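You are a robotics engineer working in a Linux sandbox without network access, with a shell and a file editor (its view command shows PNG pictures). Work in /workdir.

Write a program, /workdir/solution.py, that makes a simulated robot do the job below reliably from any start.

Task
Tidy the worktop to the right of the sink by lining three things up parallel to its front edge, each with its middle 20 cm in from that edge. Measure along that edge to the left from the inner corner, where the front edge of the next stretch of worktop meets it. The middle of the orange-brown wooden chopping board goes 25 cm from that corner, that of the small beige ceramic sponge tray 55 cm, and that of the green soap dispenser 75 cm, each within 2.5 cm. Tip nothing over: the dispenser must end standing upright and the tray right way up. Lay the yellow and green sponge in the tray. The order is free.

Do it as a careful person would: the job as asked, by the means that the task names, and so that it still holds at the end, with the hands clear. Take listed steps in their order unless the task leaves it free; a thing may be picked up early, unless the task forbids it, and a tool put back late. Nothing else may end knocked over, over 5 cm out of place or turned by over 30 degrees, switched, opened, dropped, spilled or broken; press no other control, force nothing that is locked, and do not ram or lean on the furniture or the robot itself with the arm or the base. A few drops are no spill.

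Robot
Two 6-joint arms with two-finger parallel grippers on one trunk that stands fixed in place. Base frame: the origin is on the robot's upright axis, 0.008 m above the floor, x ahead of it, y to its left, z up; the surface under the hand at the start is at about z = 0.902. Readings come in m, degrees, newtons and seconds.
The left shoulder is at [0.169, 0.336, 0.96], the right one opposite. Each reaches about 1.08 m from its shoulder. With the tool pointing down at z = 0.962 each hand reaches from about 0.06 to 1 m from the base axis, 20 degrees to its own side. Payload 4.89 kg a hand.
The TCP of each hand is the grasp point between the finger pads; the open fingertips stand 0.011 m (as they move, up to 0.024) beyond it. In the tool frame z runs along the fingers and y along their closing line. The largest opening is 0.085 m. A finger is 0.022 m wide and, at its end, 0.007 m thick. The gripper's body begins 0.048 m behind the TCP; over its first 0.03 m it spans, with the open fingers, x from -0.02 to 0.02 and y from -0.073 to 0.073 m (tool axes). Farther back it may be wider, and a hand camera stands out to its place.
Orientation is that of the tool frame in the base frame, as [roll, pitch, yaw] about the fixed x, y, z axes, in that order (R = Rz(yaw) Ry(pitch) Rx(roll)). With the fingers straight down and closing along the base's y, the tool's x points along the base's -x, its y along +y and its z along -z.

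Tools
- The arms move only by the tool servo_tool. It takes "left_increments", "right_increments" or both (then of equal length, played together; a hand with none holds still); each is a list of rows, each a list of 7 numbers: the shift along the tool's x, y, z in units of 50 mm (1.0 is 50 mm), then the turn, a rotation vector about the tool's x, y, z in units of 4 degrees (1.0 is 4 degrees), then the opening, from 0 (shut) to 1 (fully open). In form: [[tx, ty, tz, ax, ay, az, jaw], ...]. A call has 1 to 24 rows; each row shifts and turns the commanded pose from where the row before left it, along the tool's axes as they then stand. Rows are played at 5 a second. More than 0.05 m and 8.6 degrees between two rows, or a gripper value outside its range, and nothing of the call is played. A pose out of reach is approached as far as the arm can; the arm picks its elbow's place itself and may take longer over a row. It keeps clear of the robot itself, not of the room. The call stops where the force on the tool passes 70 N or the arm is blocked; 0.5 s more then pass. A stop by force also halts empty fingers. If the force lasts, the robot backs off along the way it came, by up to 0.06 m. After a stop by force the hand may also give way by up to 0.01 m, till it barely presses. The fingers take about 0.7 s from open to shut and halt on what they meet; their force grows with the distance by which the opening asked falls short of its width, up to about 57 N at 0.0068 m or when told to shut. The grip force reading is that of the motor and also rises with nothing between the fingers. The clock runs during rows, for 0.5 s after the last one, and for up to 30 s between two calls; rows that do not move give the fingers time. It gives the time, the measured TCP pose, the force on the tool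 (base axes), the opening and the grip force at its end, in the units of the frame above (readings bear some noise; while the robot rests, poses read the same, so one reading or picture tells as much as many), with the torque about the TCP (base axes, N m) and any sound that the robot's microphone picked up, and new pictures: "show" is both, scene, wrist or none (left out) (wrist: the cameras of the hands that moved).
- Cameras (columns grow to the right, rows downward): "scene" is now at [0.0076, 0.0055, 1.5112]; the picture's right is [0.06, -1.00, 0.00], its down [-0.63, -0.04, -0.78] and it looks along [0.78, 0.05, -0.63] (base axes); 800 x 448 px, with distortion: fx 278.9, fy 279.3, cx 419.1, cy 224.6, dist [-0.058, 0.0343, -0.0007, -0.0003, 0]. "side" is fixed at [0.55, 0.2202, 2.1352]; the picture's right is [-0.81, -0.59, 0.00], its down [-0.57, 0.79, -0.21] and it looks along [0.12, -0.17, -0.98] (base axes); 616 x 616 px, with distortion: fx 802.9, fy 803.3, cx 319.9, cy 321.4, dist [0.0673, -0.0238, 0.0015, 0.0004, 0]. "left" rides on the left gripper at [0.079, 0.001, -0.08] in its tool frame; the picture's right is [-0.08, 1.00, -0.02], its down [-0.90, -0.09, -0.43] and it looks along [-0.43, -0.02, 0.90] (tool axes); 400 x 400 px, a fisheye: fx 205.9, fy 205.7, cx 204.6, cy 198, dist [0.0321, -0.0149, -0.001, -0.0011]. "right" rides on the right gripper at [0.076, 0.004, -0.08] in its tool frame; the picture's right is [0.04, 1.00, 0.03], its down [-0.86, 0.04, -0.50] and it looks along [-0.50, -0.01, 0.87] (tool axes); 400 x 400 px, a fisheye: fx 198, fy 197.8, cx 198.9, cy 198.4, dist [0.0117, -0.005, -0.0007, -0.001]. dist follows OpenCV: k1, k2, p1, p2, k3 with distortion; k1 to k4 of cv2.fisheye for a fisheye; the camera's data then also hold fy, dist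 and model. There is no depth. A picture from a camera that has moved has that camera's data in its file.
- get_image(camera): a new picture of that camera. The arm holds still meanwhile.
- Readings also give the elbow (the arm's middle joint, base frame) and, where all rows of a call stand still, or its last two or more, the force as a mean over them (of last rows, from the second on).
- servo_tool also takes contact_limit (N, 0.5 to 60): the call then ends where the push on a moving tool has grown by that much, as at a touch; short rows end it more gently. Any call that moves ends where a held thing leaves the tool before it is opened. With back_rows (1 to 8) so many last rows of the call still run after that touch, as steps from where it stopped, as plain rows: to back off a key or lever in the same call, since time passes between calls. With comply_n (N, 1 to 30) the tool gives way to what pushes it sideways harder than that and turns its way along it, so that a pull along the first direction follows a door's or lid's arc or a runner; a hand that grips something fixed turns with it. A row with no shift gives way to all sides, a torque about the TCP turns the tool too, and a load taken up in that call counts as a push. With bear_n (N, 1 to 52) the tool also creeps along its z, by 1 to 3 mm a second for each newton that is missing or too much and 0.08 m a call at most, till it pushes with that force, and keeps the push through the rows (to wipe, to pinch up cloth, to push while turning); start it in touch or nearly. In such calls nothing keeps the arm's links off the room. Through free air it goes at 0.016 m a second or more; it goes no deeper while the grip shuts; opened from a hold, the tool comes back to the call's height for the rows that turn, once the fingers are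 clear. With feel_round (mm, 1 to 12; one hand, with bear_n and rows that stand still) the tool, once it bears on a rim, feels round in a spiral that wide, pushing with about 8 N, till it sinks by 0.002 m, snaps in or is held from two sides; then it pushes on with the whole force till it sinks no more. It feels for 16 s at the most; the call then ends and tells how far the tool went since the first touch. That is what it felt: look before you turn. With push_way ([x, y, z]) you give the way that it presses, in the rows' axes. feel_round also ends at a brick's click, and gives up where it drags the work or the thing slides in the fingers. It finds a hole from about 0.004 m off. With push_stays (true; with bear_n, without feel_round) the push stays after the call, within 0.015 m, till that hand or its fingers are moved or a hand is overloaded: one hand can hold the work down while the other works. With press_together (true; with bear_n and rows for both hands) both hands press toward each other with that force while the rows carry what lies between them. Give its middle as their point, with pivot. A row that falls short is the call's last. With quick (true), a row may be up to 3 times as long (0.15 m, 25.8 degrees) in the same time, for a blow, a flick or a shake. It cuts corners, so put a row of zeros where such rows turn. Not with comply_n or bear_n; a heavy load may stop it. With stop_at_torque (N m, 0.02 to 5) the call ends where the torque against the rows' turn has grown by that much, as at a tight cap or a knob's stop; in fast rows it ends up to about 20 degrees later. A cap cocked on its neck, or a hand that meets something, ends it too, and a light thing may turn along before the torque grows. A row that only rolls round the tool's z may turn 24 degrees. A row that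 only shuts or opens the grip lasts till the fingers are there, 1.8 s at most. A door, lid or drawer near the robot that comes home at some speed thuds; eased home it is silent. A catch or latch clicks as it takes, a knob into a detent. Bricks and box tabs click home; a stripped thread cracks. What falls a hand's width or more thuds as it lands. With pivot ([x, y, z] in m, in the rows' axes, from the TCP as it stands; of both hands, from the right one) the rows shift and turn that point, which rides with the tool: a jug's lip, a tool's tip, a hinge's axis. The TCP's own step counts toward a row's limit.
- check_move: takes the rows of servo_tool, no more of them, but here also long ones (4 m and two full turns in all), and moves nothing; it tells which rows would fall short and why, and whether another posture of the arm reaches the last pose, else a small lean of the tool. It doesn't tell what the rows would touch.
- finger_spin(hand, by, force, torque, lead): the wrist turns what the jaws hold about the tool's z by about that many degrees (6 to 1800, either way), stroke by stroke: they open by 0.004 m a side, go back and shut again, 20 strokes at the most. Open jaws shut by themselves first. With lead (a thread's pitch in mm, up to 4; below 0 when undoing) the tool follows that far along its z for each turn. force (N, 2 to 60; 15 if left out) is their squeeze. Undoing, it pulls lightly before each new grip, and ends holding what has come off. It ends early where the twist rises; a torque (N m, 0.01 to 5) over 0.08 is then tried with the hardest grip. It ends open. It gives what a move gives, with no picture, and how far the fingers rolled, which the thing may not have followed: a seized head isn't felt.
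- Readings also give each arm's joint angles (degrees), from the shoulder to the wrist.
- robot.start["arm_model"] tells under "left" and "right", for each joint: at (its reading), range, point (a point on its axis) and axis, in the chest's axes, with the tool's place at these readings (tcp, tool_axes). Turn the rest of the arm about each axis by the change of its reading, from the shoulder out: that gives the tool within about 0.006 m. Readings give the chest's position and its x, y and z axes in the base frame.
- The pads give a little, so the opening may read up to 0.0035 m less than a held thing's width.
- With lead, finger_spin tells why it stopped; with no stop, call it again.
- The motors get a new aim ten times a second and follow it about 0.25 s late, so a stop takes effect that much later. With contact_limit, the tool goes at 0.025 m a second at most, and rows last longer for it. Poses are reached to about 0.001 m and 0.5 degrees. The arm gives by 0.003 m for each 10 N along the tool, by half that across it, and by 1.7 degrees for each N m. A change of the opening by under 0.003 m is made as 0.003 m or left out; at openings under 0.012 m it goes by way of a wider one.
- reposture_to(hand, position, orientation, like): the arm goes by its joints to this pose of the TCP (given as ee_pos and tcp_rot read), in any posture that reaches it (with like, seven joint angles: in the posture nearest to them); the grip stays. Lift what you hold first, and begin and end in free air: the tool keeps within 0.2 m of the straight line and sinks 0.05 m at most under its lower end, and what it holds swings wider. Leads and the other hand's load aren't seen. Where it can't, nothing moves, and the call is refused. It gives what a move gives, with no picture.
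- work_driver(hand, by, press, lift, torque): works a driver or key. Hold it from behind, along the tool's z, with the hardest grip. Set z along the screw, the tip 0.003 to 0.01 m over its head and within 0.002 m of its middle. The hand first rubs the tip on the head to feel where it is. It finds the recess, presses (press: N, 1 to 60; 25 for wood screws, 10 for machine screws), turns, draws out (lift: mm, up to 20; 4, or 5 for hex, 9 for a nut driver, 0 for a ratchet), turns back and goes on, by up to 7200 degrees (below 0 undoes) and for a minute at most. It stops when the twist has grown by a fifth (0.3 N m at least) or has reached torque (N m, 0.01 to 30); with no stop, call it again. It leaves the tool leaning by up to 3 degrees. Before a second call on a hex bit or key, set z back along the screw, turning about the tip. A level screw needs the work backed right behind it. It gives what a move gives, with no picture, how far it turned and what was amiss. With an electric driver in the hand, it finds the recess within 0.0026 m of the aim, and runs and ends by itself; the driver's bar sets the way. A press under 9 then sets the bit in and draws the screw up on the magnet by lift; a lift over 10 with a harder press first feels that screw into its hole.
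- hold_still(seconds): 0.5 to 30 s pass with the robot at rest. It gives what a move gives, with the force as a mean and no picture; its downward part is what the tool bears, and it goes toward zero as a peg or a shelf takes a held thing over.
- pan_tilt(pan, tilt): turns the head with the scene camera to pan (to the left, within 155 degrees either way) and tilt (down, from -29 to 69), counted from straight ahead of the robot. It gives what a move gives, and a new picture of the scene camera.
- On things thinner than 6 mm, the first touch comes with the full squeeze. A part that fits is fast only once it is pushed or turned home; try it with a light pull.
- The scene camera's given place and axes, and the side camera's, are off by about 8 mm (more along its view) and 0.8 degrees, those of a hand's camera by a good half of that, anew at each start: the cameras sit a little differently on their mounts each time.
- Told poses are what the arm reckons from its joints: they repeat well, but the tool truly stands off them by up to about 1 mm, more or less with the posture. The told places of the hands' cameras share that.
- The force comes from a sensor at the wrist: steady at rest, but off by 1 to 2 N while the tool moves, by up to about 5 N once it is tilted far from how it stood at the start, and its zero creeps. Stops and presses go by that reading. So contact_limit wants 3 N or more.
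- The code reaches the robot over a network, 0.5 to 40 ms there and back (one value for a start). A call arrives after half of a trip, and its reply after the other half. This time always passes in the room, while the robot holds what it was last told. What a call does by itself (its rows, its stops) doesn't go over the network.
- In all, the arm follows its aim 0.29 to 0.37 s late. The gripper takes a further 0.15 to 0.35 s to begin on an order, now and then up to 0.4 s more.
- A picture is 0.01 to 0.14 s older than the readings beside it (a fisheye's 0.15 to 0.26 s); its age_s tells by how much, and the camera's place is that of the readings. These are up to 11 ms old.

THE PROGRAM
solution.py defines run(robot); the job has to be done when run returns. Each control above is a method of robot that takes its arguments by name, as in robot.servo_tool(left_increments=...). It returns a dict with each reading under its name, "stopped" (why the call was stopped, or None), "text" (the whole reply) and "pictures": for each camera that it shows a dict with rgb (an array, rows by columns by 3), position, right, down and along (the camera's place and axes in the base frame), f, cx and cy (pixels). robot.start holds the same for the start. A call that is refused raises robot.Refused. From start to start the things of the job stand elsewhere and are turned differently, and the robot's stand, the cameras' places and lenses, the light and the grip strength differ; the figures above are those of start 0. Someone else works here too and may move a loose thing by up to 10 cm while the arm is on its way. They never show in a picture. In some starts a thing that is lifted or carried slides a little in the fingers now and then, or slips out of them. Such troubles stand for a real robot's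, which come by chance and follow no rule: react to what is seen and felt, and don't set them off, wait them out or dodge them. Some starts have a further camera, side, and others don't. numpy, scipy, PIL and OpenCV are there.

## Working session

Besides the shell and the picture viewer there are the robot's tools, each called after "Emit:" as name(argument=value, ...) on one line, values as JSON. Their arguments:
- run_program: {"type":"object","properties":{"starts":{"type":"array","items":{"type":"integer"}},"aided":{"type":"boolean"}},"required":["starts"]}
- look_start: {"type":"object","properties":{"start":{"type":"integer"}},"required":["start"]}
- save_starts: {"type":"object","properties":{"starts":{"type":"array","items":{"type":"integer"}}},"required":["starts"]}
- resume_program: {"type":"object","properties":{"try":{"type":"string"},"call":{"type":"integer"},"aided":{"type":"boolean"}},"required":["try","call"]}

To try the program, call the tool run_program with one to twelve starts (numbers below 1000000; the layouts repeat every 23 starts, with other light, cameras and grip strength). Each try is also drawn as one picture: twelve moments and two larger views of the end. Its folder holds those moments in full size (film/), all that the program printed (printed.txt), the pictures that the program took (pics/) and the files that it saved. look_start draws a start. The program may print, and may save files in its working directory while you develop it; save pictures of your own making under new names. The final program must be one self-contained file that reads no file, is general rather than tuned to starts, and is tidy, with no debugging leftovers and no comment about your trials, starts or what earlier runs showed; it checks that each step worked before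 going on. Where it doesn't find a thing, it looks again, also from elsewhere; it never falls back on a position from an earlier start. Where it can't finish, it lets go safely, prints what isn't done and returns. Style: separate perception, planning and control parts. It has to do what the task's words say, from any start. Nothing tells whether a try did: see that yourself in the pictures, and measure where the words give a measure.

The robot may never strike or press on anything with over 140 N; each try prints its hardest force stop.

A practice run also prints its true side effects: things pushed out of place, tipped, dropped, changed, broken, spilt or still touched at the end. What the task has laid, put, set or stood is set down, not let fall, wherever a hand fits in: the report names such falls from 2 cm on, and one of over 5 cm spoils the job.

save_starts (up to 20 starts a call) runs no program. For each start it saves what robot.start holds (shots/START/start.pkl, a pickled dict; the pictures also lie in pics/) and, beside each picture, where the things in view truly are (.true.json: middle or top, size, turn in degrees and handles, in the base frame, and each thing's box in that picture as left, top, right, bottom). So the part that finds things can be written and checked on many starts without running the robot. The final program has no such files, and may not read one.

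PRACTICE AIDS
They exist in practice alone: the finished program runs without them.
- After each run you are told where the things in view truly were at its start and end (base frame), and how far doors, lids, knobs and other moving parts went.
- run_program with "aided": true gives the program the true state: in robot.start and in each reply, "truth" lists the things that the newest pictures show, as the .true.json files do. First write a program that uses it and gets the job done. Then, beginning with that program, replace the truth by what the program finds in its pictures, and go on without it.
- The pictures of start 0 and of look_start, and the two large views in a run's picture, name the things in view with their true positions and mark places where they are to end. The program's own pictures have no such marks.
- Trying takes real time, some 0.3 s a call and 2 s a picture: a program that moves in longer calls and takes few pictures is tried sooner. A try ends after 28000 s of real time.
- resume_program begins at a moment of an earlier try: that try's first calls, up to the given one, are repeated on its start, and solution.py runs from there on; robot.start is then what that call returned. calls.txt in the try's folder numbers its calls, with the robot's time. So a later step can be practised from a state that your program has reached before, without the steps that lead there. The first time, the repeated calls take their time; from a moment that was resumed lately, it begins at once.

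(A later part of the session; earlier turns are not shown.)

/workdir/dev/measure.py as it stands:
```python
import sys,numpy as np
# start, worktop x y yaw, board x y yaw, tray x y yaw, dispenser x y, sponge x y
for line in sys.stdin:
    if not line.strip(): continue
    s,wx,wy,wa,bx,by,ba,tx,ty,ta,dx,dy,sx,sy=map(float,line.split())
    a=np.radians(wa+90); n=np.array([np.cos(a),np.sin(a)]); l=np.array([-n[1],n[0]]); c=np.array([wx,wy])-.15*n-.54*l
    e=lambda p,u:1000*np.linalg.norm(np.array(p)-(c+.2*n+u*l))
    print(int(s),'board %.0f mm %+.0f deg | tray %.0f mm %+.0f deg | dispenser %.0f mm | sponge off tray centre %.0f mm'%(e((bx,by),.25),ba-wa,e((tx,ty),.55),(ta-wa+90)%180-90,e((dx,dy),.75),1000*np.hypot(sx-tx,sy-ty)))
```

Emit:
run_program(starts=[5015,7002,7004,7006,7008,7010,7012,7014,7016,7018,7020,7022], aided=false)

```text
start 5015: the program ran to its end; ended at 275 s after 202 calls; force stops 0; side effects: none; picture: runs/029_start5015/film.png
truly, at the start (base frame, m): soap dispenser middle [0.804, 0.283, 1.001], turned -65.0 degrees; sink worktop top [0.541, -0.074, 0.918], turned -85.0 degrees; wooden chopping board middle [0.588, -0.151, 0.926], turned -65.0 degrees; sponge tray middle [0.765, 0.144, 0.93], turned -81.0 degrees; sponge middle [0.896, 0.014, 0.931]; whisk middle [0.82, -0.151, 0.931], turned -61.0 degrees
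truly, at the end (base frame, m): soap dispenser middle [0.58, 0.142, 1.001], turned -55.0 degrees; sink worktop top [0.541, -0.074, 0.918], turned -85.0 degrees; wooden chopping board middle [0.614, -0.36, 0.926], turned -86.0 degrees; sponge tray middle [0.591, -0.064, 0.93], turned -85.0 degrees; sponge middle [0.591, -0.065, 0.935]; mixer tap spout middle [0.809, 0.746, 1.179], turned to 42.0 degrees (shut 0.0, open 60.0); soap dispenser pump middle [0.575, 0.15, 1.106], slid to -0.0 (shut 0.0, open 0.013); glass worktop saver middle [0.372, -0.85, 0.92], turned -85.0 degrees
truly, parts that move: mixer tap spout turns from 0 (shut) to 60 (open) degrees: 42 at the start, 42 to 42 on the way, 42 at the end; worktop socket left switch turns from -10 (shut) to 10 (open) degrees: 10 at the start, 10 to 10 on the way, 10 at the end; worktop socket right switch turns from -10 (shut) to 10 (open) degrees: 10 at the start, 10 to 10 on the way, 10 at the end; soap dispenser pump slides from 0 (shut) to 13 (open) mm: -0 at the start, -0 to -0 on the way, -0 at the end; air fryer heat dial turns from 0 (shut) to 240 (open) degrees: 0 at the start, 0 to 0 on the way, 0 at the end
Everything is in its place.

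start 7002: the program ran to its end; ended at 286 s after 209 calls; force stops 0; side effects: none; picture: runs/029_start7002/film.png
truly, at the start (base frame, m): soap dispenser middle [0.744, 0.256, 1.001], turned 179.0 degrees; sink worktop top [0.455, -0.07, 0.918], turned -94.0 degrees; wooden chopping board middle [0.487, -0.266, 0.926], turned -74.0 degrees; sponge tray middle [0.66, 0.124, 0.931], turned -90.0 degrees; sponge middle [0.83, -0.266, 0.931]; whisk middle [0.675, -0.162, 0.932], turned -93.0 degrees
truly, at the end (base frame, m): soap dispenser middle [0.533, 0.141, 1.001], turned -175.0 degrees; sink worktop top [0.455, -0.07, 0.918], turned -94.0 degrees; wooden chopping board middle [0.486, -0.364, 0.926], turned -94.0 degrees; sponge tray middle [0.507, -0.064, 0.931], turned -94.0 degrees; sponge middle [0.507, -0.066, 0.935]; mixer tap spout middle [0.84, 0.703, 1.18], turned to 42.0 degrees (shut 0.0, open 60.0); soap dispenser pump middle [0.543, 0.142, 1.106], slid to -0.0 (shut 0.0, open 0.013)
truly, parts that move: mixer tap spout turns from 0 (shut) to 60 (open) degrees: 42 at the start, 42 to 42 on the way, 42 at the end; soap dispenser pump slides from 0 (shut) to 13 (open) mm: -0 at the start, -0 to -0 on the way, -0 at the end; worktop socket left switch turns from -10 (shut) to 10 (open) degrees: 10 at the start, 10 to 10 on the way, 10 at the end; worktop socket right switch turns from -10 (shut) to 10 (open) degrees: 10 at the start, 10 to 10 on the way, 10 at the end
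Starting again with the sponge tray: it lies elsewhere now
Everything is in its place.

start 7004: the program ran to its end; ended at 291 s after 202 calls; force stops 0; side effects: none; picture: runs/029_start7004/film.png
truly, at the start (base frame, m): soap dispenser middle [0.9, 0.194, 0.998], turned 86.0 degrees; sink worktop top [0.453, -0.033, 0.915], turned -90.0 degrees; wooden chopping board middle [0.447, -0.162, 0.923], turned -70.0 degrees; sponge tray middle [0.786, 0.021, 0.928], turned -86.0 degrees; sponge middle [0.791, -0.167, 0.928]; whisk middle [0.652, -0.06, 0.929], turned -70.0 degrees; mixer tap spout middle [0.787, 0.763, 1.176], turned to 42.0 degrees (shut 0.0, open 60.0)
truly, at the end (base frame, m): soap dispenser middle [0.501, 0.176, 0.998], turned 89.0 degrees; sink worktop top [0.453, -0.033, 0.915], turned -90.0 degrees; wooden chopping board middle [0.503, -0.323, 0.923], turned -91.0 degrees; sponge tray middle [0.505, -0.022, 0.928], turned -90.0 degrees; sponge middle [0.506, -0.022, 0.932]; soap dispenser pump middle [0.5, 0.166, 1.103], slid to -0.0 (shut 0.0, open 0.013); air fryer heat dial middle [0.511, -0.903, 1.15], turned to 0.0 degrees (shut 0.0, open 240.0); mixer tap spout middle [0.787, 0.763, 1.176], turned to 42.0 degrees (shut 0.0, open 60.0); glass worktop saver middle [0.22, -0.792, 0.917], turned -90.0 degrees
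truly, parts that move: mixer tap spout turns from 0 (shut) to 60 (open) degrees: 42 at the start, 42 to 42 on the way, 42 at the end; worktop socket left switch turns from -10 (shut) to 10 (open) degrees: 10 at the start, 10 to 10 on the way, 10 at the end; worktop socket right switch turns from -10 (shut) to 10 (open) degrees: 10 at the start, 10 to 10 on the way, 10 at the end; soap dispenser pump slides from 0 (shut) to 13 (open) mm: -0 at the start, -0 to -0 on the way, -0 at the end; air fryer heat dial turns from 0 (shut) to 240 (open) degrees: 0 at the start, 0 to 0 on the way, 0 at the end
Everything is in its place.

start 7006: the program ran to its end; ended at 266 s after 195 calls; force stops 0; side effects: none; picture: runs/029_start7006/film.png
truly, at the start (base frame, m): soap dispenser middle [0.921, 0.185, 0.989], turned 154.0 degrees; sink worktop top [0.524, -0.133, 0.906], turned -93.0 degrees; wooden chopping board middle [0.494, -0.21, 0.914], turned -73.0 degrees; sponge tray middle [0.707, 0.118, 0.919], turned -89.0 degrees; sponge middle [0.816, 0.046, 0.919]; whisk middle [0.731, -0.241, 0.92], turned -39.0 degrees
truly, at the end (base frame, m): soap dispenser middle [0.583, 0.077, 0.99], turned 158.0 degrees; sink worktop top [0.524, -0.133, 0.906], turned -93.0 degrees; wooden chopping board middle [0.56, -0.424, 0.914], turned -93.0 degrees; sponge tray middle [0.575, -0.129, 0.919], turned -92.0 degrees; sponge middle [0.575, -0.129, 0.923]
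truly, parts that move: worktop socket right switch turns from -10 (shut) to 10 (open) degrees: 10 at the start, 10 to 10 on the way, 10 at the end; worktop socket left switch turns from -10 (shut) to 10 (open) degrees: 10 at the start, 10 to 10 on the way, 10 at the end; soap dispenser pump slides from 0 (shut) to 13 (open) mm: -0 at the start, -0 to -0 on the way, -0 at the end; baking cupboard door turns from 0 (shut) to 100 (open) degrees: 0 at the start, 0 to 0 on the way, 0 at the end; air fryer heat dial turns from 0 (shut) to 240 (open) degrees: 0 at the start, 0 to 0 on the way, 0 at the end
Everything is in its place.

start 7008: the program ran to its end; ended at 324 s after 256 calls; force stops 0; side effects: none; picture: runs/029_start7008/film.png
truly, at the start (base frame, m): soap dispenser middle [0.901, 0.353, 0.999], turned 116.0 degrees; sink worktop top [0.505, -0.035, 0.916], turned -84.0 degrees; wooden chopping board middle [0.517, -0.244, 0.924], turned -64.0 degrees; sponge tray middle [0.808, 0.195, 0.928], turned -80.0 degrees; sponge middle [0.915, 0.044, 0.929]; whisk middle [0.81, -0.045, 0.93], turned -70.0 degrees; mixer tap spout middle [0.754, 0.791, 1.177], turned to 42.0 degrees (shut 0.0, open 60.0)
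truly, at the end (base frame, m): soap dispenser middle [0.536, 0.177, 0.999], turned 110.0 degrees; sink worktop top [0.505, -0.035, 0.916], turned -84.0 degrees; wooden chopping board middle [0.583, -0.319, 0.924], turned -85.0 degrees; sponge tray middle [0.556, -0.022, 0.928], turned -84.0 degrees; sponge middle [0.556, -0.022, 0.933]; mixer tap spout middle [0.754, 0.791, 1.177], turned to 42.0 degrees (shut 0.0, open 60.0); soap dispenser pump middle [0.54, 0.167, 1.104], slid to -0.0 (shut 0.0, open 0.013); glass worktop saver middle [0.353, -0.814, 0.918], turned -84.0 degrees
truly, parts that move: mixer tap spout turns from 0 (shut) to 60 (open) degrees: 42 at the start, 42 to 42 on the way, 42 at the end; worktop socket left switch turns from -10 (shut) to 10 (open) degrees: 10 at the start, 10 to 10 on the way, 10 at the end; worktop socket right switch turns from -10 (shut) to 10 (open) degrees: 10 at the start, 10 to 10 on the way, 10 at the end; soap dispenser pump slides from 0 (shut) to 13 (open) mm: -0 at the start, -0 to -0 on the way, -0 at the end; air fryer heat dial turns from 0 (shut) to 240 (open) degrees: 0 at the start, 0 to 0 on the way, 0 at the end; tap lever turns from 0 (shut) to 40 (open) degrees: 0 at the start, 0 to 0 on the way, 0 at the end
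Starting again with the chopping board: it lies elsewhere now
Starting again with the sponge tray: it slipped out of the fingers
Starting again with the sponge tray: it slipped out of the fingers
Everything is in its place.

start 7010: the program ran to its end; ended at 308 s after 236 calls; force stops 0; side effects: none; picture: runs/029_start7010/film.png
truly, at the start (base frame, m): soap dispenser middle [0.799, 0.224, 0.992], turned 0.0 degrees; sink worktop top [0.472, -0.082, 0.908], turned -94.0 degrees; wooden chopping board middle [0.434, -0.294, 0.917], turned -74.0 degrees; sponge tray middle [0.678, 0.15, 0.921], turned -90.0 degrees; sponge middle [0.901, -0.046, 0.921]; whisk middle [0.743, -0.136, 0.922], turned -40.0 degrees
truly, at the end (base frame, m): soap dispenser middle [0.547, 0.122, 0.992], turned 2.0 degrees; sink worktop top [0.472, -0.082, 0.908], turned -94.0 degrees; wooden chopping board middle [0.502, -0.377, 0.917], turned -95.0 degrees; sponge tray middle [0.523, -0.077, 0.921], turned -95.0 degrees; sponge middle [0.522, -0.077, 0.925]
truly, parts that move: soap dispenser pump slides from 0 (shut) to 13 (open) mm: -0 at the start, -0 to -0 on the way, -0 at the end; air fryer heat dial turns from 0 (shut) to 240 (open) degrees: 0 at the start, 0 to 0 on the way, 0 at the end
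Everything is in its place.

start 7012: the program ran to its end; ended at 287 s after 214 calls; force stops 0; side effects: none; picture: runs/029_start7012/film.png
truly, at the start (base frame, m): soap dispenser middle [0.765, 0.24, 0.998], turned 146.0 degrees; sink worktop top [0.506, -0.075, 0.914], turned -90.0 degrees; wooden chopping board middle [0.583, -0.132, 0.923], turned -70.0 degrees; sponge tray middle [0.657, 0.121, 0.927], turned -86.0 degrees; sponge middle [0.888, 0.148, 0.927]; soap dispenser pump middle [0.773, 0.235, 1.103], slid to -0.0 (shut 0.0, open 0.013); whisk middle [0.775, -0.135, 0.929], turned -41.0 degrees
truly, at the end (base frame, m): soap dispenser middle [0.553, 0.131, 0.998], turned 148.0 degrees; sink worktop top [0.506, -0.075, 0.914], turned -90.0 degrees; wooden chopping board middle [0.558, -0.367, 0.923], turned -91.0 degrees; sponge tray middle [0.559, -0.069, 0.927], turned -90.0 degrees; sponge middle [0.559, -0.069, 0.931]; mixer tap spout middle [0.836, 0.722, 1.176], turned to 42.0 degrees (shut 0.0, open 60.0)
truly, parts that move: soap dispenser pump slides from 0 (shut) to 13 (open) mm: -0 at the start, -0 to -0 on the way, -0 at the end; mixer tap spout turns from 0 (shut) to 60 (open) degrees: 42 at the start, 42 to 42 on the way, 42 at the end; worktop socket left switch turns from -10 (shut) to 10 (open) degrees: 10 at the start, 10 to 10 on the way, 10 at the end; worktop socket right switch turns from -10 (shut) to 10 (open) degrees: 10 at the start, 10 to 10 on the way, 10 at the end
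Starting again with the chopping board: it lies elsewhere now
Everything is in its place.

start 7014: the program ran to its end; ended at 296 s after 213 calls; force stops 0; side effects: none; picture: runs/029_start7014/film.png
truly, at the start (base frame, m): soap dispenser middle [0.794, 0.26, 0.986], turned 35.0 degrees; sink worktop top [0.39, -0.068, 0.902], turned -88.0 degrees; wooden chopping board middle [0.394, -0.191, 0.911], turned -68.0 degrees; sponge tray middle [0.574, 0.206, 0.915], turned -84.0 degrees; sponge middle [0.737, -0.046, 0.915]; soap dispenser pump middle [0.786, 0.254, 1.091], slid to -0.0 (shut 0.0, open 0.013); whisk middle [0.629, -0.077, 0.917], turned -100.0 degrees; dish brush middle [0.774, 0.512, 0.924], turned -77.0 degrees; worktop socket left switch middle [0.877, -0.406, 1.13], turned to 10.0 degrees (shut -10.0, open 10.0); worktop socket right switch middle [0.878, -0.428, 1.13], turned to 10.0 degrees (shut -10.0, open 10.0)
truly, at the end (base frame, m): soap dispenser middle [0.433, 0.142, 0.986], turned 39.0 degrees; sink worktop top [0.39, -0.068, 0.902], turned -88.0 degrees; wooden chopping board middle [0.45, -0.356, 0.911], turned -88.0 degrees; sponge tray middle [0.441, -0.057, 0.915], turned -88.0 degrees; sponge middle [0.441, -0.056, 0.919]; soap dispenser pump middle [0.426, 0.136, 1.091], slid to -0.0 (shut 0.0, open 0.013); mixer tap spout middle [0.699, 0.738, 1.164], turned to 42.0 degrees (shut 0.0, open 60.0); dish brush middle [0.774, 0.512, 0.924], turned -77.0 degrees
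truly, parts that move: soap dispenser pump slides from 0 (shut) to 13 (open) mm: -0 at the start, -0 to -0 on the way, -0 at the end; worktop socket left switch turns from -10 (shut) to 10 (open) degrees: 10 at the start, 10 to 10 on the way, 10 at the end; worktop socket right switch turns from -10 (shut) to 10 (open) degrees: 10 at the start, 10 to 10 on the way, 10 at the end; mixer tap spout turns from 0 (shut) to 60 (open) degrees: 42 at the start, 42 to 42 on the way, 42 at the end; tap lever turns from 0 (shut) to 40 (open) degrees: 0 at the start, 0 to 0 on the way, 0 at the end; baking cupboard door turns from 0 (shut) to 100 (open) degrees: 0 at the start, 0 to 0 on the way, 0 at the end; air fryer heat dial turns from 0 (shut) to 240 (open) degrees: 0 at the start, 0 to 0 on the way, 0 at the end
Starting again with the chopping board: it lies elsewhere now
Everything is in its place.

start 7016: the program ran to its end; ended at 283 s after 213 calls; force stops 0; side effects: none; picture: runs/029_start7016/film.png
truly, at the start (base frame, m): soap dispenser middle [0.804, 0.283, 1.001], turned -65.0 degrees; sink worktop top [0.541, -0.074, 0.918], turned -85.0 degrees; wooden chopping board middle [0.588, -0.151, 0.926], turned -65.0 degrees; sponge tray middle [0.765, 0.144, 0.93], turned -81.0 degrees; sponge middle [0.896, 0.014, 0.931]; soap dispenser pump middle [0.8, 0.292, 1.106], slid to -0.0 (shut 0.0, open 0.013)
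truly, at the end (base frame, m): soap dispenser middle [0.569, 0.139, 1.001], turned -55.0 degrees; sink worktop top [0.541, -0.074, 0.918], turned -85.0 degrees; wooden chopping board middle [0.615, -0.359, 0.926], turned -85.0 degrees; sponge tray middle [0.594, -0.06, 0.93], turned -85.0 degrees; sponge middle [0.593, -0.063, 0.935]; mixer tap spout middle [0.809, 0.746, 1.179], turned to 42.0 degrees (shut 0.0, open 60.0); soap dispenser pump middle [0.563, 0.147, 1.106], slid to -0.0 (shut 0.0, open 0.013); glass worktop saver middle [0.372, -0.85, 0.92], turned -85.0 degrees
truly, parts that move: soap dispenser pump slides from 0 (shut) to 13 (open) mm: -0 at the start, -0 to -0 on the way, -0 at the end; mixer tap spout turns from 0 (shut) to 60 (open) degrees: 42 at the start, 42 to 42 on the way, 42 at the end; worktop socket left switch turns from -10 (shut) to 10 (open) degrees: 10 at the start, 10 to 10 on the way, 10 at the end; worktop socket right switch turns from -10 (shut) to 10 (open) degrees: 10 at the start, 10 to 10 on the way, 10 at the end; air fryer heat dial turns from 0 (shut) to 240 (open) degrees: 0 at the start, 0 to 0 on the way, 0 at the end
Starting again with the chopping board: it lies elsewhere now
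Everything is in its place.

start 7018: the program ran to its end; ended at 281 s after 198 calls; force stops 0; side effects: none; picture: runs/029_start7018/film.png
truly, at the start (base frame, m): soap dispenser middle [0.811, 0.11, 0.99], turned 80.0 degrees; sink worktop top [0.458, -0.12, 0.906], turned -97.0 degrees; wooden chopping board middle [0.417, -0.183, 0.915], turned -77.0 degrees; sponge tray middle [0.654, 0.098, 0.919], turned -93.0 degrees; sponge middle [0.81, -0.203, 0.919]; worktop socket left switch middle [0.892, -0.524, 1.134], turned to 10.0 degrees (shut -10.0, open 10.0); worktop socket right switch middle [0.889, -0.546, 1.134], turned to 10.0 degrees (shut -10.0, open 10.0); whisk middle [0.659, -0.138, 0.922], turned -101.0 degrees; soap dispenser pump middle [0.809, 0.1, 1.095], slid to -0.0 (shut 0.0, open 0.013)
truly, at the end (base frame, m): soap dispenser middle [0.528, 0.083, 0.99], turned 80.0 degrees; sink worktop top [0.458, -0.12, 0.906], turned -97.0 degrees; wooden chopping board middle [0.475, -0.415, 0.915], turned -97.0 degrees; sponge tray middle [0.509, -0.118, 0.919], turned -96.0 degrees; sponge middle [0.511, -0.114, 0.923]
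truly, parts that move: worktop socket left switch turns from -10 (shut) to 10 (open) degrees: 10 at the start, 10 to 10 on the way, 10 at the end; worktop socket right switch turns from -10 (shut) to 10 (open) degrees: 10 at the start, 10 to 10 on the way, 10 at the end; soap dispenser pump slides from 0 (shut) to 13 (open) mm: -0 at the start, -0 to -0 on the way, -0 at the end; baking cupboard door turns from 0 (shut) to 100 (open) degrees: 0 at the start, 0 to 0 on the way, 0 at the end
Everything is in its place.

start 7020: the program ran to its end; ended at 293 s after 208 calls; force stops 0; side effects: none; picture: runs/029_start7020/film.png
truly, at the start (base frame, m): soap dispenser middle [0.869, 0.211, 0.996], turned -5.0 degrees; sink worktop top [0.467, -0.057, 0.912], turned -93.0 degrees; wooden chopping board middle [0.494, -0.28, 0.921], turned -73.0 degrees; sponge tray middle [0.687, 0.178, 0.925], turned -89.0 degrees; sponge middle [0.861, -0.075, 0.925]; soap dispenser pump middle [0.859, 0.211, 1.1], slid to -0.0 (shut 0.0, open 0.013); whisk middle [0.75, -0.105, 0.927], turned -43.0 degrees
truly, at the end (base frame, m): soap dispenser middle [0.528, 0.15, 0.996], turned -4.0 degrees; sink worktop top [0.467, -0.057, 0.912], turned -93.0 degrees; wooden chopping board middle [0.502, -0.35, 0.921], turned -93.0 degrees; sponge tray middle [0.521, -0.051, 0.925], turned -93.0 degrees; sponge middle [0.521, -0.051, 0.929]; soap dispenser pump middle [0.518, 0.151, 1.1], slid to -0.0 (shut 0.0, open 0.013); air fryer heat dial middle [0.484, -0.929, 1.147], turned to 0.0 degrees (shut 0.0, open 240.0); mixer tap spout middle [0.838, 0.722, 1.174], turned to 42.0 degrees (shut 0.0, open 60.0)
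truly, parts that move: soap dispenser pump slides from 0 (shut) to 13 (open) mm: -0 at the start, -0 to -0 on the way, -0 at the end; mixer tap spout turns from 0 (shut) to 60 (open) degrees: 42 at the start, 42 to 42 on the way, 42 at the end; worktop socket left switch turns from -10 (shut) to 10 (open) degrees: 10 at the start, 10 to 10 on the way, 10 at the end; worktop socket right switch turns from -10 (shut) to 10 (open) degrees: 10 at the start, 10 to 10 on the way, 10 at the end; air fryer heat dial turns from 0 (shut) to 240 (open) degrees: 0 at the start, 0 to 0 on the way, 0 at the end
Everything is in its place.

start 7022: the program ran to its end; ended at 333 s after 236 calls; force stops 0; side effects: none; picture: runs/029_start7022/film.png
truly, at the start (base frame, m): soap dispenser middle [0.813, 0.339, 0.998], turned -71.0 degrees; sink worktop top [0.442, -0.028, 0.915], turned -89.0 degrees; wooden chopping board middle [0.524, -0.131, 0.923], turned -69.0 degrees; sponge tray middle [0.627, 0.247, 0.928], turned -85.0 degrees; sponge middle [0.85, 0.017, 0.928]; whisk middle [0.707, -0.028, 0.929], turned -124.0 degrees; soap dispenser pump middle [0.81, 0.349, 1.103], slid to -0.0 (shut 0.0, open 0.013); worktop socket left switch middle [0.929, -0.367, 1.142], turned to 10.0 degrees (shut -10.0, open 10.0)
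truly, at the end (base frame, m): soap dispenser middle [0.484, 0.185, 0.998], turned -75.0 degrees; sink worktop top [0.442, -0.028, 0.915], turned -89.0 degrees; wooden chopping board middle [0.499, -0.315, 0.923], turned -89.0 degrees; sponge tray middle [0.49, -0.014, 0.928], turned -88.0 degrees; sponge middle [0.49, -0.012, 0.932]; soap dispenser pump middle [0.481, 0.195, 1.103], slid to -0.0 (shut 0.0, open 0.013); mixer tap spout middle [0.753, 0.777, 1.176], turned to 42.0 degrees (shut 0.0, open 60.0); air fryer heat dial middle [0.525, -0.896, 1.149], turned to 0.0 degrees (shut 0.0, open 240.0); glass worktop saver middle [0.231, -0.793, 0.917], turned -89.0 degrees
truly, parts that move: soap dispenser pump slides from 0 (shut) to 13 (open) mm: -0 at the start, -0 to -0 on the way, -0 at the end; worktop socket left switch turns from -10 (shut) to 10 (open) degrees: 10 at the start, 10 to 10 on the way, 10 at the end; mixer tap spout turns from 0 (shut) to 60 (open) degrees: 42 at the start, 42 to 42 on the way, 42 at the end; worktop socket right switch turns from -10 (shut) to 10 (open) degrees: 10 at the start, 10 to 10 on the way, 10 at the end; air fryer heat dial turns from 0 (shut) to 240 (open) degrees: 0 at the start, 0 to 0 on the way, 0 at the end; tap lever turns from 0 (shut) to 40 (open) degrees: 0 at the start, 0 to 0 on the way, 0 at the end
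Everything is in its place.
```

```bash
cd /workdir && cp solution.py dev/solution_v2.py && python dev/measure.py <<'E'
5015 .541 -.074 -85 .614 -.36 -86 .591 -.064 -85 .58 .142 .591 -.065
7002 .455 -.07 -94 .486 -.364 -94 .507 -.064 -94 .533 .141 .507 -.066
7004 .453 -.033 -90 .503 -.323 -91 .505 -.022 -90 .501 .176 .506 -.022
7006 .524 -.133 -93 .56 -.424 -93 .575 -.129 -92 .583 .077 .575 -.129
7008 .505 -.035 -84 .583 -.319 -85 .556 -.022 -84 .536 .177 .556 -.022
7010 .472 -.082 -94 .502 -.377 -95 .523 -.077 -95 .547 .122 .522 -.077
7012 .506 -.075 -90 .558 -.367 -91 .559 -.069 -90 .553 .131 .559 -.069
7014 .39 -.068 -88 .45 -.356 -88 .441 -.057 -88 .433 .142 .441 -.056
7016 .541 -.074 -85 .615 -.359 -85 .594 -.06 -85 .569 .139 .593 -.063
7018 .458 -.12 -97 .475 -.415 -97 .509 -.118 -96 .528 .083 .511 -.114
7020 .467 -.057 -93 .502 -.35 -93 .521 -.051 -93 .528 .15 .521 -.051
7022 .442 -.028 -89 .499 -.315 -89 .49 -.014 -88 .484 .185 .49 -.012
E
echo previous version, worst of each column:; python dev/measure.py <<'E' | awk '{if($3>a)a=$3; if($9>b)b=$9; if($15>c)c=$15; if($22>d)d=$22} END{print a,b,c,d}'
5001 .455 -.07 -94 .485 -.365 -95 .508 -.067 -94 .534 .137 .509 -.065
5003 .453 -.033 -90 .503 -.324 -91 .506 -.023 -90 .504 .178 .506 -.022
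5005 .524 -.133 -93 .565 -.424 -93 .578 -.125 -91 .59 .074 .579 -.127
5007 .505 -.035 -84 .585 -.319 -85 .551 -.02 -85 .531 .177 .551 -.02
5009 .472 -.082 -94 .505 -.376 -94 .528 -.075 -94 .539 .124 .528 -.074
5011 .506 -.075 -90 .559 -.363 -90 .557 -.063 -89 .552 .137 .558 -.062
5013 .39 -.068 -88 .449 -.356 -89 .444 -.055 -89 .434 .145 .443 -.057
5017 .458 -.12 -97 .478 -.415 -97 .51 -.117 -97 .529 .082 .51 -.117
5019 .467 -.057 -93 .504 -.347 -93 .516 -.049 -92 .527 .151 .516 -.063
5021 .442 -.028 -89 .502 -.319 -89 .496 -.018 -89 .489 .179 .496 -.023
5023 .467 -.084 -96 .484 -.378 -97 .519 -.08 -97 .546 .119 .519 -.078
E
```

```text
5015 board 3 mm -1 deg | tray 4 mm +0 deg | dispenser 8 mm | sponge off tray centre 1 mm
7002 board 2 mm +0 deg | tray 2 mm +0 deg | dispenser 14 mm | sponge off tray centre 2 mm
7004 board 0 mm -1 deg | tray 2 mm +0 deg | dispenser 2 mm | sponge off tray centre 1 mm
7006 board 2 mm +0 deg | tray 3 mm +1 deg | dispenser 3 mm | sponge off tray centre 0 mm
7008 board 2 mm -1 deg | tray 3 mm +0 deg | dispenser 4 mm | sponge off tray centre 0 mm
7010 board 2 mm -1 deg | tray 2 mm -1 deg | dispenser 11 mm | sponge off tray centre 1 mm
7012 board 3 mm -1 deg | tray 5 mm +0 deg | dispenser 5 mm | sponge off tray centre 0 mm
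7014 board 0 mm +0 deg | tray 2 mm +0 deg | dispenser 2 mm | sponge off tray centre 1 mm
7016 board 1 mm +0 deg | tray 4 mm +0 deg | dispenser 4 mm | sponge off tray centre 3 mm
7018 board 3 mm +0 deg | tray 2 mm +1 deg | dispenser 5 mm | sponge off tray centre 4 mm
7020 board 1 mm +0 deg | tray 4 mm +0 deg | dispenser 0 mm | sponge off tray centre 0 mm
7022 board 3 mm +0 deg | tray 4 mm +1 deg | dispenser 5 mm | sponge off tray centre 2 mm
previous version, worst of each column:
6 5 15 14
```

Emit:
run_program(starts=[7001,7003,7005,7007,7009,7011,7013,7015,7017,7019,7021,7023], aided=false)

```text
start 7001: the program ran to its end; ended at 301 s after 198 calls; force stops 0; side effects: none; picture: runs/030_start7001/film.png
truly, at the start (base frame, m): soap dispenser middle [0.881, 0.126, 0.996], turned -30.0 degrees; sink worktop top [0.467, -0.084, 0.913], turned -96.0 degrees; wooden chopping board middle [0.42, -0.126, 0.921], turned -76.0 degrees; sponge tray middle [0.843, -0.042, 0.926], turned -92.0 degrees; sponge middle [0.775, -0.308, 0.926]; worktop socket left switch middle [0.902, -0.487, 1.14], turned to 10.0 degrees (shut -10.0, open 10.0); worktop socket right switch middle [0.9, -0.509, 1.14], turned to 10.0 degrees (shut -10.0, open 10.0); whisk middle [0.718, -0.105, 0.927], turned -72.0 degrees
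truly, at the end (base frame, m): soap dispenser middle [0.544, 0.119, 0.996], turned -32.0 degrees; sink worktop top [0.467, -0.084, 0.913], turned -96.0 degrees; wooden chopping board middle [0.487, -0.379, 0.921], turned -97.0 degrees; sponge tray middle [0.522, -0.082, 0.926], turned -97.0 degrees; sponge middle [0.522, -0.081, 0.93]
truly, parts that move: worktop socket left switch turns from -10 (shut) to 10 (open) degrees: 10 at the start, 10 to 10 on the way, 10 at the end; worktop socket right switch turns from -10 (shut) to 10 (open) degrees: 10 at the start, 10 to 10 on the way, 10 at the end; soap dispenser pump slides from 0 (shut) to 13 (open) mm: -0 at the start, -0 to -0 on the way, -0 at the end; baking cupboard door turns from 0 (shut) to 100 (open) degrees: 0 at the start, 0 to 0 on the way, 0 at the end
Everything is in its place.

start 7003: the program ran to its end; ended at 342 s after 247 calls; force stops 0; side effects: none; picture: runs/030_start7003/film.png
truly, at the start (base frame, m): soap dispenser middle [0.923, 0.328, 0.991], turned -21.0 degrees; sink worktop top [0.589, -0.019, 0.907], turned -85.0 degrees; wooden chopping board middle [0.542, -0.056, 0.916], turned -65.0 degrees; sponge tray middle [0.782, 0.219, 0.92], turned -81.0 degrees; sponge middle [0.98, -0.064, 0.92]; soap dispenser pump middle [0.914, 0.331, 1.096], slid to -0.0 (shut 0.0, open 0.013)
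truly, at the end (base frame, m): soap dispenser middle [0.621, 0.193, 0.991], turned -14.0 degrees; sink worktop top [0.589, -0.019, 0.907], turned -85.0 degrees; wooden chopping board middle [0.667, -0.303, 0.916], turned -85.0 degrees; sponge tray middle [0.638, -0.004, 0.92], turned -84.0 degrees; sponge middle [0.639, -0.003, 0.924]; glass worktop saver middle [0.43, -0.797, 0.91], turned -85.0 degrees; soap dispenser pump middle [0.612, 0.195, 1.096], slid to -0.0 (shut 0.0, open 0.013)
truly, parts that move: soap dispenser pump slides from 0 (shut) to 13 (open) mm: -0 at the start, -0 to -0 on the way, -0 at the end; worktop socket right switch turns from -10 (shut) to 10 (open) degrees: 10 at the start, 10 to 10 on the way, 10 at the end; air fryer heat dial turns from 0 (shut) to 240 (open) degrees: 0 at the start, 0 to 0 on the way, 0 at the end; worktop socket left switch turns from -10 (shut) to 10 (open) degrees: 10 at the start, 10 to 10 on the way, 10 at the end
Starting again with the chopping board: it lies elsewhere now
Everything is in its place.

start 7005: the program ran to its end; ended at 284 s after 200 calls; force stops 0; side effects: none; picture: runs/030_start7005/film.png
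truly, at the start (base frame, m): soap dispenser middle [0.913, 0.24, 0.986], turned -69.0 degrees; sink worktop top [0.484, -0.014, 0.903], turned -86.0 degrees; wooden chopping board middle [0.571, -0.189, 0.911], turned -66.0 degrees; sponge tray middle [0.728, 0.205, 0.916], turned -82.0 degrees; sponge middle [0.852, 0.019, 0.916]; whisk middle [0.745, -0.03, 0.918], turned -97.0 degrees; soap dispenser pump middle [0.91, 0.249, 1.091], slid to -0.0 (shut 0.0, open 0.013)
truly, at the end (base frame, m): soap dispenser middle [0.52, 0.196, 0.987], turned -67.0 degrees; sink worktop top [0.484, -0.014, 0.903], turned -86.0 degrees; wooden chopping board middle [0.556, -0.303, 0.911], turned -87.0 degrees; sponge tray middle [0.536, -0.004, 0.916], turned -86.0 degrees; sponge middle [0.536, -0.004, 0.92]; soap dispenser pump middle [0.516, 0.205, 1.091], slid to -0.0 (shut 0.0, open 0.013); glass worktop saver middle [0.305, -0.787, 0.905], turned -86.0 degrees; mixer tap spout middle [0.761, 0.803, 1.165], turned to 42.0 degrees (shut 0.0, open 60.0); air fryer heat dial middle [0.603, -0.878, 1.138], turned to 0.0 degrees (shut 0.0, open 240.0)
truly, parts that move: soap dispenser pump slides from 0 (shut) to 13 (open) mm: -0 at the start, -0 to -0 on the way, -0 at the end; mixer tap spout turns from 0 (shut) to 60 (open) degrees: 42 at the start, 42 to 42 on the way, 42 at the end; worktop socket left switch turns from -10 (shut) to 10 (open) degrees: 10 at the start, 10 to 10 on the way, 10 at the end; worktop socket right switch turns from -10 (shut) to 10 (open) degrees: 10 at the start, 10 to 10 on the way, 10 at the end; air fryer heat dial turns from 0 (shut) to 240 (open) degrees: 0 at the start, 0 to 0 on the way, 0 at the end
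Everything is in its place.

start 7007: the program ran to its end; ended at 285 s after 207 calls; force stops 0; side effects: none; picture: runs/030_start7007/film.png
truly, at the start (base frame, m): soap dispenser middle [0.823, 0.33, 0.999], turned -105.0 degrees; sink worktop top [0.493, -0.026, 0.915], turned -91.0 degrees; wooden chopping board middle [0.469, -0.11, 0.924], turned -71.0 degrees; sponge tray middle [0.691, 0.276, 0.928], turned -87.0 degrees; sponge middle [0.82, 0.182, 0.928]; soap dispenser pump middle [0.825, 0.34, 1.103], slid to -0.0 (shut 0.0, open 0.013)
truly, at the end (base frame, m): soap dispenser middle [0.547, 0.179, 0.999], turned -105.0 degrees; sink worktop top [0.493, -0.026, 0.915], turned -91.0 degrees; wooden chopping board middle [0.539, -0.32, 0.924], turned -92.0 degrees; sponge tray middle [0.547, -0.022, 0.928], turned -91.0 degrees; sponge middle [0.547, -0.019, 0.932]; soap dispenser pump middle [0.55, 0.189, 1.103], slid to -0.0 (shut 0.0, open 0.013); air fryer heat dial middle [0.539, -0.897, 1.15], turned to 0.0 degrees (shut 0.0, open 240.0); glass worktop saver middle [0.249, -0.782, 0.917], turned -91.0 degrees
truly, parts that move: soap dispenser pump slides from 0 (shut) to 13 (open) mm: -0 at the start, -0 to -0 on the way, -0 at the end; worktop socket left switch turns from -10 (shut) to 10 (open) degrees: 10 at the start, 10 to 10 on the way, 10 at the end; worktop socket right switch turns from -10 (shut) to 10 (open) degrees: 10 at the start, 10 to 10 on the way, 10 at the end; air fryer heat dial turns from 0 (shut) to 240 (open) degrees: 0 at the start, 0 to 0 on the way, 0 at the end; tap lever turns from 0 (shut) to 40 (open) degrees: 0 at the start, 0 to 0 on the way, 0 at the end
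Starting again with the chopping board: it lies elsewhere now
Everything is in its place.

start 7009: the program ran to its end; ended at 308 s after 212 calls; force stops 0; side effects: none; picture: runs/030_start7009/film.png
truly, at the start (base frame, m): soap dispenser middle [0.9, 0.201, 0.998], turned -169.0 degrees; sink worktop top [0.517, -0.065, 0.914], turned -88.0 degrees; wooden chopping board middle [0.479, -0.268, 0.923], turned -68.0 degrees; sponge tray middle [0.883, 0.039, 0.927], turned -84.0 degrees; sponge middle [0.877, -0.205, 0.927]; soap dispenser pump middle [0.91, 0.202, 1.103], slid to -0.0 (shut 0.0, open 0.013); whisk middle [0.755, -0.035, 0.929], turned -87.0 degrees; worktop socket left switch middle [1.008, -0.398, 1.142], turned to 10.0 degrees (shut -10.0, open 10.0); worktop socket right switch middle [1.009, -0.42, 1.142], turned to 10.0 degrees (shut -10.0, open 10.0)
truly, at the end (base frame, m): soap dispenser middle [0.56, 0.144, 0.998], turned -171.0 degrees; sink worktop top [0.517, -0.065, 0.914], turned -88.0 degrees; wooden chopping board middle [0.579, -0.355, 0.923], turned -88.0 degrees; sponge tray middle [0.572, -0.057, 0.927], turned -87.0 degrees; sponge middle [0.572, -0.055, 0.931]; mixer tap spout middle [0.817, 0.744, 1.176], turned to 42.0 degrees (shut 0.0, open 60.0); glass worktop saver middle [0.316, -0.834, 0.917], turned -88.0 degrees; soap dispenser pump middle [0.57, 0.146, 1.103], slid to -0.0 (shut 0.0, open 0.013)
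truly, parts that move: soap dispenser pump slides from 0 (shut) to 13 (open) mm: -0 at the start, -0 to -0 on the way, -0 at the end; worktop socket left switch turns from -10 (shut) to 10 (open) degrees: 10 at the start, 10 to 10 on the way, 10 at the end; worktop socket right switch turns from -10 (shut) to 10 (open) degrees: 10 at the start, 10 to 10 on the way, 10 at the end; mixer tap spout turns from 0 (shut) to 60 (open) degrees: 42 at the start, 42 to 42 on the way, 42 at the end
Starting again with the chopping board: it lies elsewhere now
Everything is in its place.

start 7011: the program ran to its end; ended at 268 s after 206 calls; force stops 0; side effects: none; picture: runs/030_start7011/film.png
truly, at the start (base frame, m): soap dispenser middle [0.865, 0.105, 0.993], turned -167.0 degrees; sink worktop top [0.403, -0.137, 0.91], turned -96.0 degrees; wooden chopping board middle [0.381, -0.245, 0.918], turned -76.0 degrees; sponge tray middle [0.663, 0.093, 0.923], turned -92.0 degrees; sponge middle [0.829, -0.03, 0.923]; whisk middle [0.645, -0.266, 0.924], turned -132.0 degrees; worktop socket left switch middle [0.845, -0.532, 1.137], turned to 10.0 degrees (shut -10.0, open 10.0); mixer tap spout middle [0.809, 0.624, 1.172], turned to 42.0 degrees (shut 0.0, open 60.0); worktop socket right switch middle [0.843, -0.554, 1.137], turned to 10.0 degrees (shut -10.0, open 10.0)
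truly, at the end (base frame, m): soap dispenser middle [0.478, 0.062, 0.993], turned -172.0 degrees; sink worktop top [0.403, -0.137, 0.91], turned -96.0 degrees; wooden chopping board middle [0.424, -0.435, 0.918], turned -96.0 degrees; sponge tray middle [0.46, -0.136, 0.923], turned -95.0 degrees; sponge middle [0.459, -0.138, 0.927]; mixer tap spout middle [0.809, 0.624, 1.172], turned to 42.0 degrees (shut 0.0, open 60.0); whisk middle [0.645, -0.266, 0.924], turned -132.0 degrees; worktop socket left switch middle [0.845, -0.532, 1.137], turned to 10.0 degrees (shut -10.0, open 10.0); worktop socket right switch middle [0.843, -0.554, 1.137], turned to 10.0 degrees (shut -10.0, open 10.0)
truly, parts that move: worktop socket left switch turns from -10 (shut) to 10 (open) degrees: 10 at the start, 10 to 10 on the way, 10 at the end; mixer tap spout turns from 0 (shut) to 60 (open) degrees: 42 at the start, 42 to 42 on the way, 42 at the end; worktop socket right switch turns from -10 (shut) to 10 (open) degrees: 10 at the start, 10 to 10 on the way, 10 at the end; soap dispenser pump slides from 0 (shut) to 13 (open) mm: -0 at the start, -0 to -0 on the way, -0 at the end
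Starting again with the chopping board: it lies elsewhere now
Everything is in its place.

start 7013: the program ran to its end; ended at 294 s after 210 calls; force stops 0; side effects: none; picture: runs/030_start7013/film.png
truly, at the start (base frame, m): soap dispenser middle [0.855, 0.177, 0.984], turned 49.0 degrees; sink worktop top [0.399, -0.102, 0.901], turned -93.0 degrees; wooden chopping board middle [0.347, -0.221, 0.909], turned -73.0 degrees; sponge tray middle [0.714, 0.139, 0.914], turned -89.0 degrees; sponge middle [0.75, -0.267, 0.914]; whisk middle [0.676, -0.097, 0.915], turned -135.0 degrees; mixer tap spout middle [0.767, 0.677, 1.163], turned to 42.0 degrees (shut 0.0, open 60.0); worktop socket right switch middle [0.858, -0.498, 1.128], turned to 10.0 degrees (shut -10.0, open 10.0)
truly, at the end (base frame, m): soap dispenser middle [0.45, 0.106, 0.984], turned 37.0 degrees; sink worktop top [0.399, -0.102, 0.901], turned -93.0 degrees; wooden chopping board middle [0.438, -0.393, 0.909], turned -92.0 degrees; sponge tray middle [0.451, -0.093, 0.914], turned -93.0 degrees; sponge middle [0.451, -0.094, 0.918]; mixer tap spout middle [0.767, 0.677, 1.163], turned to 42.0 degrees (shut 0.0, open 60.0); worktop socket left switch middle [0.859, -0.476, 1.128], turned to 10.0 degrees (shut -10.0, open 10.0); worktop socket right switch middle [0.858, -0.498, 1.128], turned to 10.0 degrees (shut -10.0, open 10.0)
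truly, parts that move: mixer tap spout turns from 0 (shut) to 60 (open) degrees: 42 at the start, 42 to 42 on the way, 42 at the end; worktop socket right switch turns from -10 (shut) to 10 (open) degrees: 10 at the start, 10 to 10 on the way, 10 at the end; soap dispenser pump slides from 0 (shut) to 13 (open) mm: -0 at the start, -0 to -0 on the way, -0 at the end; worktop socket left switch turns from -10 (shut) to 10 (open) degrees: 10 at the start, 10 to 10 on the way, 10 at the end
Everything is in its place.

start 7015: the program ran to its end; ended at 329 s after 236 calls; force stops 0; side effects: none; picture: runs/030_start7015/film.png
truly, at the start (base frame, m): soap dispenser middle [0.962, 0.234, 0.985], turned -16.0 degrees; sink worktop top [0.565, -0.089, 0.902], turned -94.0 degrees; wooden chopping board middle [0.578, -0.168, 0.91], turned -74.0 degrees; sponge tray middle [0.781, 0.169, 0.915], turned -90.0 degrees; sponge middle [0.957, 0.011, 0.915]; whisk middle [0.786, -0.185, 0.916], turned -56.0 degrees
truly, at the end (base frame, m): soap dispenser middle [0.633, 0.116, 0.985], turned -16.0 degrees; sink worktop top [0.565, -0.089, 0.902], turned -94.0 degrees; wooden chopping board middle [0.597, -0.383, 0.91], turned -94.0 degrees; sponge tray middle [0.619, -0.083, 0.915], turned -93.0 degrees; sponge middle [0.619, -0.084, 0.919]
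truly, parts that move: worktop socket left switch turns from -10 (shut) to 10 (open) degrees: 10 at the start, 10 to 10 on the way, 10 at the end; worktop socket right switch turns from -10 (shut) to 10 (open) degrees: 10 at the start, 10 to 10 on the way, 10 at the end; soap dispenser pump slides from 0 (shut) to 13 (open) mm: -0 at the start, -0 to -0 on the way, -0 at the end; tap lever turns from 0 (shut) to 40 (open) degrees: 0 at the start, 0 to 0 on the way, 0 at the end
Everything is in its place.

start 7017: the program ran to its end; ended at 288 s after 201 calls; force stops 0; side effects: none; picture: runs/030_start7017/film.png
truly, at the start (base frame, m): soap dispenser middle [0.936, 0.18, 0.997], turned 145.0 degrees; sink worktop top [0.516, -0.031, 0.914], turned -92.0 degrees; wooden chopping board middle [0.568, -0.03, 0.922], turned -72.0 degrees; sponge tray middle [0.76, 0.144, 0.927], turned -88.0 degrees; sponge middle [0.886, -0.221, 0.927]; whisk middle [0.787, -0.105, 0.928], turned -76.0 degrees
truly, at the end (base frame, m): soap dispenser middle [0.574, 0.176, 0.997], turned 148.0 degrees; sink worktop top [0.516, -0.031, 0.914], turned -92.0 degrees; wooden chopping board middle [0.559, -0.322, 0.922], turned -92.0 degrees; sponge tray middle [0.568, -0.023, 0.927], turned -91.0 degrees; sponge middle [0.568, -0.024, 0.931]; air fryer heat dial middle [0.55, -0.902, 1.149], turned to 0.0 degrees (shut 0.0, open 240.0); glass worktop saver middle [0.262, -0.783, 0.916], turned -92.0 degrees; soap dispenser pump middle [0.583, 0.171, 1.102], slid to -0.0 (shut 0.0, open 0.013)
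truly, parts that move: worktop socket left switch turns from -10 (shut) to 10 (open) degrees: 10 at the start, 10 to 10 on the way, 10 at the end; worktop socket right switch turns from -10 (shut) to 10 (open) degrees: 10 at the start, 10 to 10 on the way, 10 at the end; soap dispenser pump slides from 0 (shut) to 13 (open) mm: -0 at the start, -0 to -0 on the way, -0 at the end; air fryer heat dial turns from 0 (shut) to 240 (open) degrees: 0 at the start, 0 to 0 on the way, 0 at the end
Everything is in its place.

start 7019: the program ran to its end; ended at 297 s after 212 calls; force stops 0; side effects: none; picture: runs/030_start7019/film.png
truly, at the start (base frame, m): soap dispenser middle [0.884, 0.254, 0.99], turned 72.0 degrees; sink worktop top [0.473, -0.048, 0.907], turned -88.0 degrees; wooden chopping board middle [0.496, -0.094, 0.915], turned -68.0 degrees; sponge tray middle [0.628, 0.192, 0.92], turned -84.0 degrees; sponge middle [0.9, -0.113, 0.92]; soap dispenser pump middle [0.881, 0.245, 1.095], slid to -0.0 (shut 0.0, open 0.013); whisk middle [0.736, -0.13, 0.921], turned -94.0 degrees
truly, at the end (base frame, m): soap dispenser middle [0.52, 0.163, 0.99], turned 71.0 degrees; sink worktop top [0.473, -0.048, 0.907], turned -88.0 degrees; wooden chopping board middle [0.535, -0.339, 0.915], turned -89.0 degrees; sponge tray middle [0.526, -0.039, 0.92], turned -88.0 degrees; sponge middle [0.527, -0.036, 0.924]; mixer tap spout middle [0.774, 0.761, 1.168], turned to 42.0 degrees (shut 0.0, open 60.0); soap dispenser pump middle [0.516, 0.154, 1.095], slid to -0.0 (shut 0.0, open 0.013); air fryer heat dial middle [0.567, -0.915, 1.141], turned to 0.0 degrees (shut 0.0, open 240.0); glass worktop saver middle [0.271, -0.816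, 0.909], turned -88.0 degrees
truly, parts that move: soap dispenser pump slides from 0 (shut) to 13 (open) mm: -0 at the start, -0 to -0 on the way, -0 at the end; mixer tap spout turns from 0 (shut) to 60 (open) degrees: 42 at the start, 42 to 42 on the way, 42 at the end; worktop socket left switch turns from -10 (shut) to 10 (open) degrees: 10 at the start, 10 to 10 on the way, 10 at the end; worktop socket right switch turns from -10 (shut) to 10 (open) degrees: 10 at the start, 10 to 10 on the way, 10 at the end; air fryer heat dial turns from 0 (shut) to 240 (open) degrees: 0 at the start, 0 to 0 on the way, 0 at the end; baking cupboard door turns from 0 (shut) to 100 (open) degrees: 0 at the start, 0 to 0 on the way, 0 at the end
Starting again with the chopping board: it lies elsewhere now
Everything is in its place.

start 7021: the program ran to its end; ended at 289 s after 209 calls; force stops 0; side effects: none; picture: runs/030_start7021/film.png
truly, at the start (base frame, m): soap dispenser middle [0.921, 0.305, 0.997], turned 113.0 degrees; sink worktop top [0.491, -0.027, 0.913], turned -91.0 degrees; wooden chopping board middle [0.464, -0.319, 0.922], turned -71.0 degrees; sponge tray middle [0.683, 0.243, 0.926], turned -87.0 degrees; sponge middle [0.858, 0.207, 0.926]; whisk middle [0.744, -0.047, 0.928], turned -131.0 degrees; soap dispenser pump middle [0.925, 0.296, 1.102], slid to -0.0 (shut 0.0, open 0.013)
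truly, at the end (base frame, m): soap dispenser middle [0.547, 0.182, 0.997], turned 116.0 degrees; sink worktop top [0.491, -0.027, 0.913], turned -91.0 degrees; wooden chopping board middle [0.538, -0.318, 0.922], turned -92.0 degrees; sponge tray middle [0.547, -0.019, 0.926], turned -91.0 degrees; sponge middle [0.546, -0.017, 0.93]; air fryer heat dial middle [0.535, -0.898, 1.148], turned to 0.0 degrees (shut 0.0, open 240.0); soap dispenser pump middle [0.551, 0.173, 1.102], slid to -0.0 (shut 0.0, open 0.013); glass worktop saver middle [0.246, -0.782, 0.916], turned -91.0 degrees
truly, parts that move: soap dispenser pump slides from 0 (shut) to 13 (open) mm: -0 at the start, -0 to -0 on the way, -0 at the end; worktop socket left switch turns from -10 (shut) to 10 (open) degrees: 10 at the start, 10 to 10 on the way, 10 at the end; worktop socket right switch turns from -10 (shut) to 10 (open) degrees: 10 at the start, 10 to 10 on the way, 10 at the end; air fryer heat dial turns from 0 (shut) to 240 (open) degrees: 0 at the start, 0 to 0 on the way, 0 at the end; tap lever turns from 0 (shut) to 40 (open) degrees: 0 at the start, 0 to 0 on the way, 0 at the end
Starting again with the sponge tray: it lies elsewhere now
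Everything is in its place.

start 7023: the program ran to its end; ended at 279 s after 201 calls; force stops 0; side effects: none; picture: runs/030_start7023/film.png
truly, at the start (base frame, m): soap dispenser middle [0.89, 0.079, 0.984], turned -22.0 degrees; sink worktop top [0.456, -0.196, 0.9], turned -95.0 degrees; wooden chopping board middle [0.402, -0.457, 0.909], turned -75.0 degrees; sponge tray middle [0.663, 0.025, 0.913], turned -91.0 degrees; sponge middle [0.871, -0.217, 0.914]; worktop socket left switch middle [0.899, -0.59, 1.128], turned to 10.0 degrees (shut -10.0, open 10.0); worktop socket right switch middle [0.897, -0.612, 1.128], turned to 10.0 degrees (shut -10.0, open 10.0); whisk middle [0.661, -0.244, 0.916], turned -138.0 degrees; air fryer plug middle [0.876, -0.838, 1.05], turned -95.0 degrees
truly, at the end (base frame, m): soap dispenser middle [0.531, 0.005, 0.984], turned -19.0 degrees; sink worktop top [0.456, -0.196, 0.9], turned -95.0 degrees; wooden chopping board middle [0.478, -0.492, 0.909], turned -96.0 degrees; sponge tray middle [0.508, -0.192, 0.913], turned -96.0 degrees; sponge middle [0.507, -0.196, 0.918]; mixer tap spout middle [0.86, 0.566, 1.162], turned to 42.0 degrees (shut 0.0, open 60.0)
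truly, parts that move: worktop socket left switch turns from -10 (shut) to 10 (open) degrees: 10 at the start, 10 to 10 on the way, 10 at the end; worktop socket right switch turns from -10 (shut) to 10 (open) degrees: 10 at the start, 10 to 10 on the way, 10 at the end; mixer tap spout turns from 0 (shut) to 60 (open) degrees: 42 at the start, 42 to 42 on the way, 42 at the end; soap dispenser pump slides from 0 (shut) to 13 (open) mm: -0 at the start, -0 to -0 on the way, -0 at the end
Everything is in its place.
```

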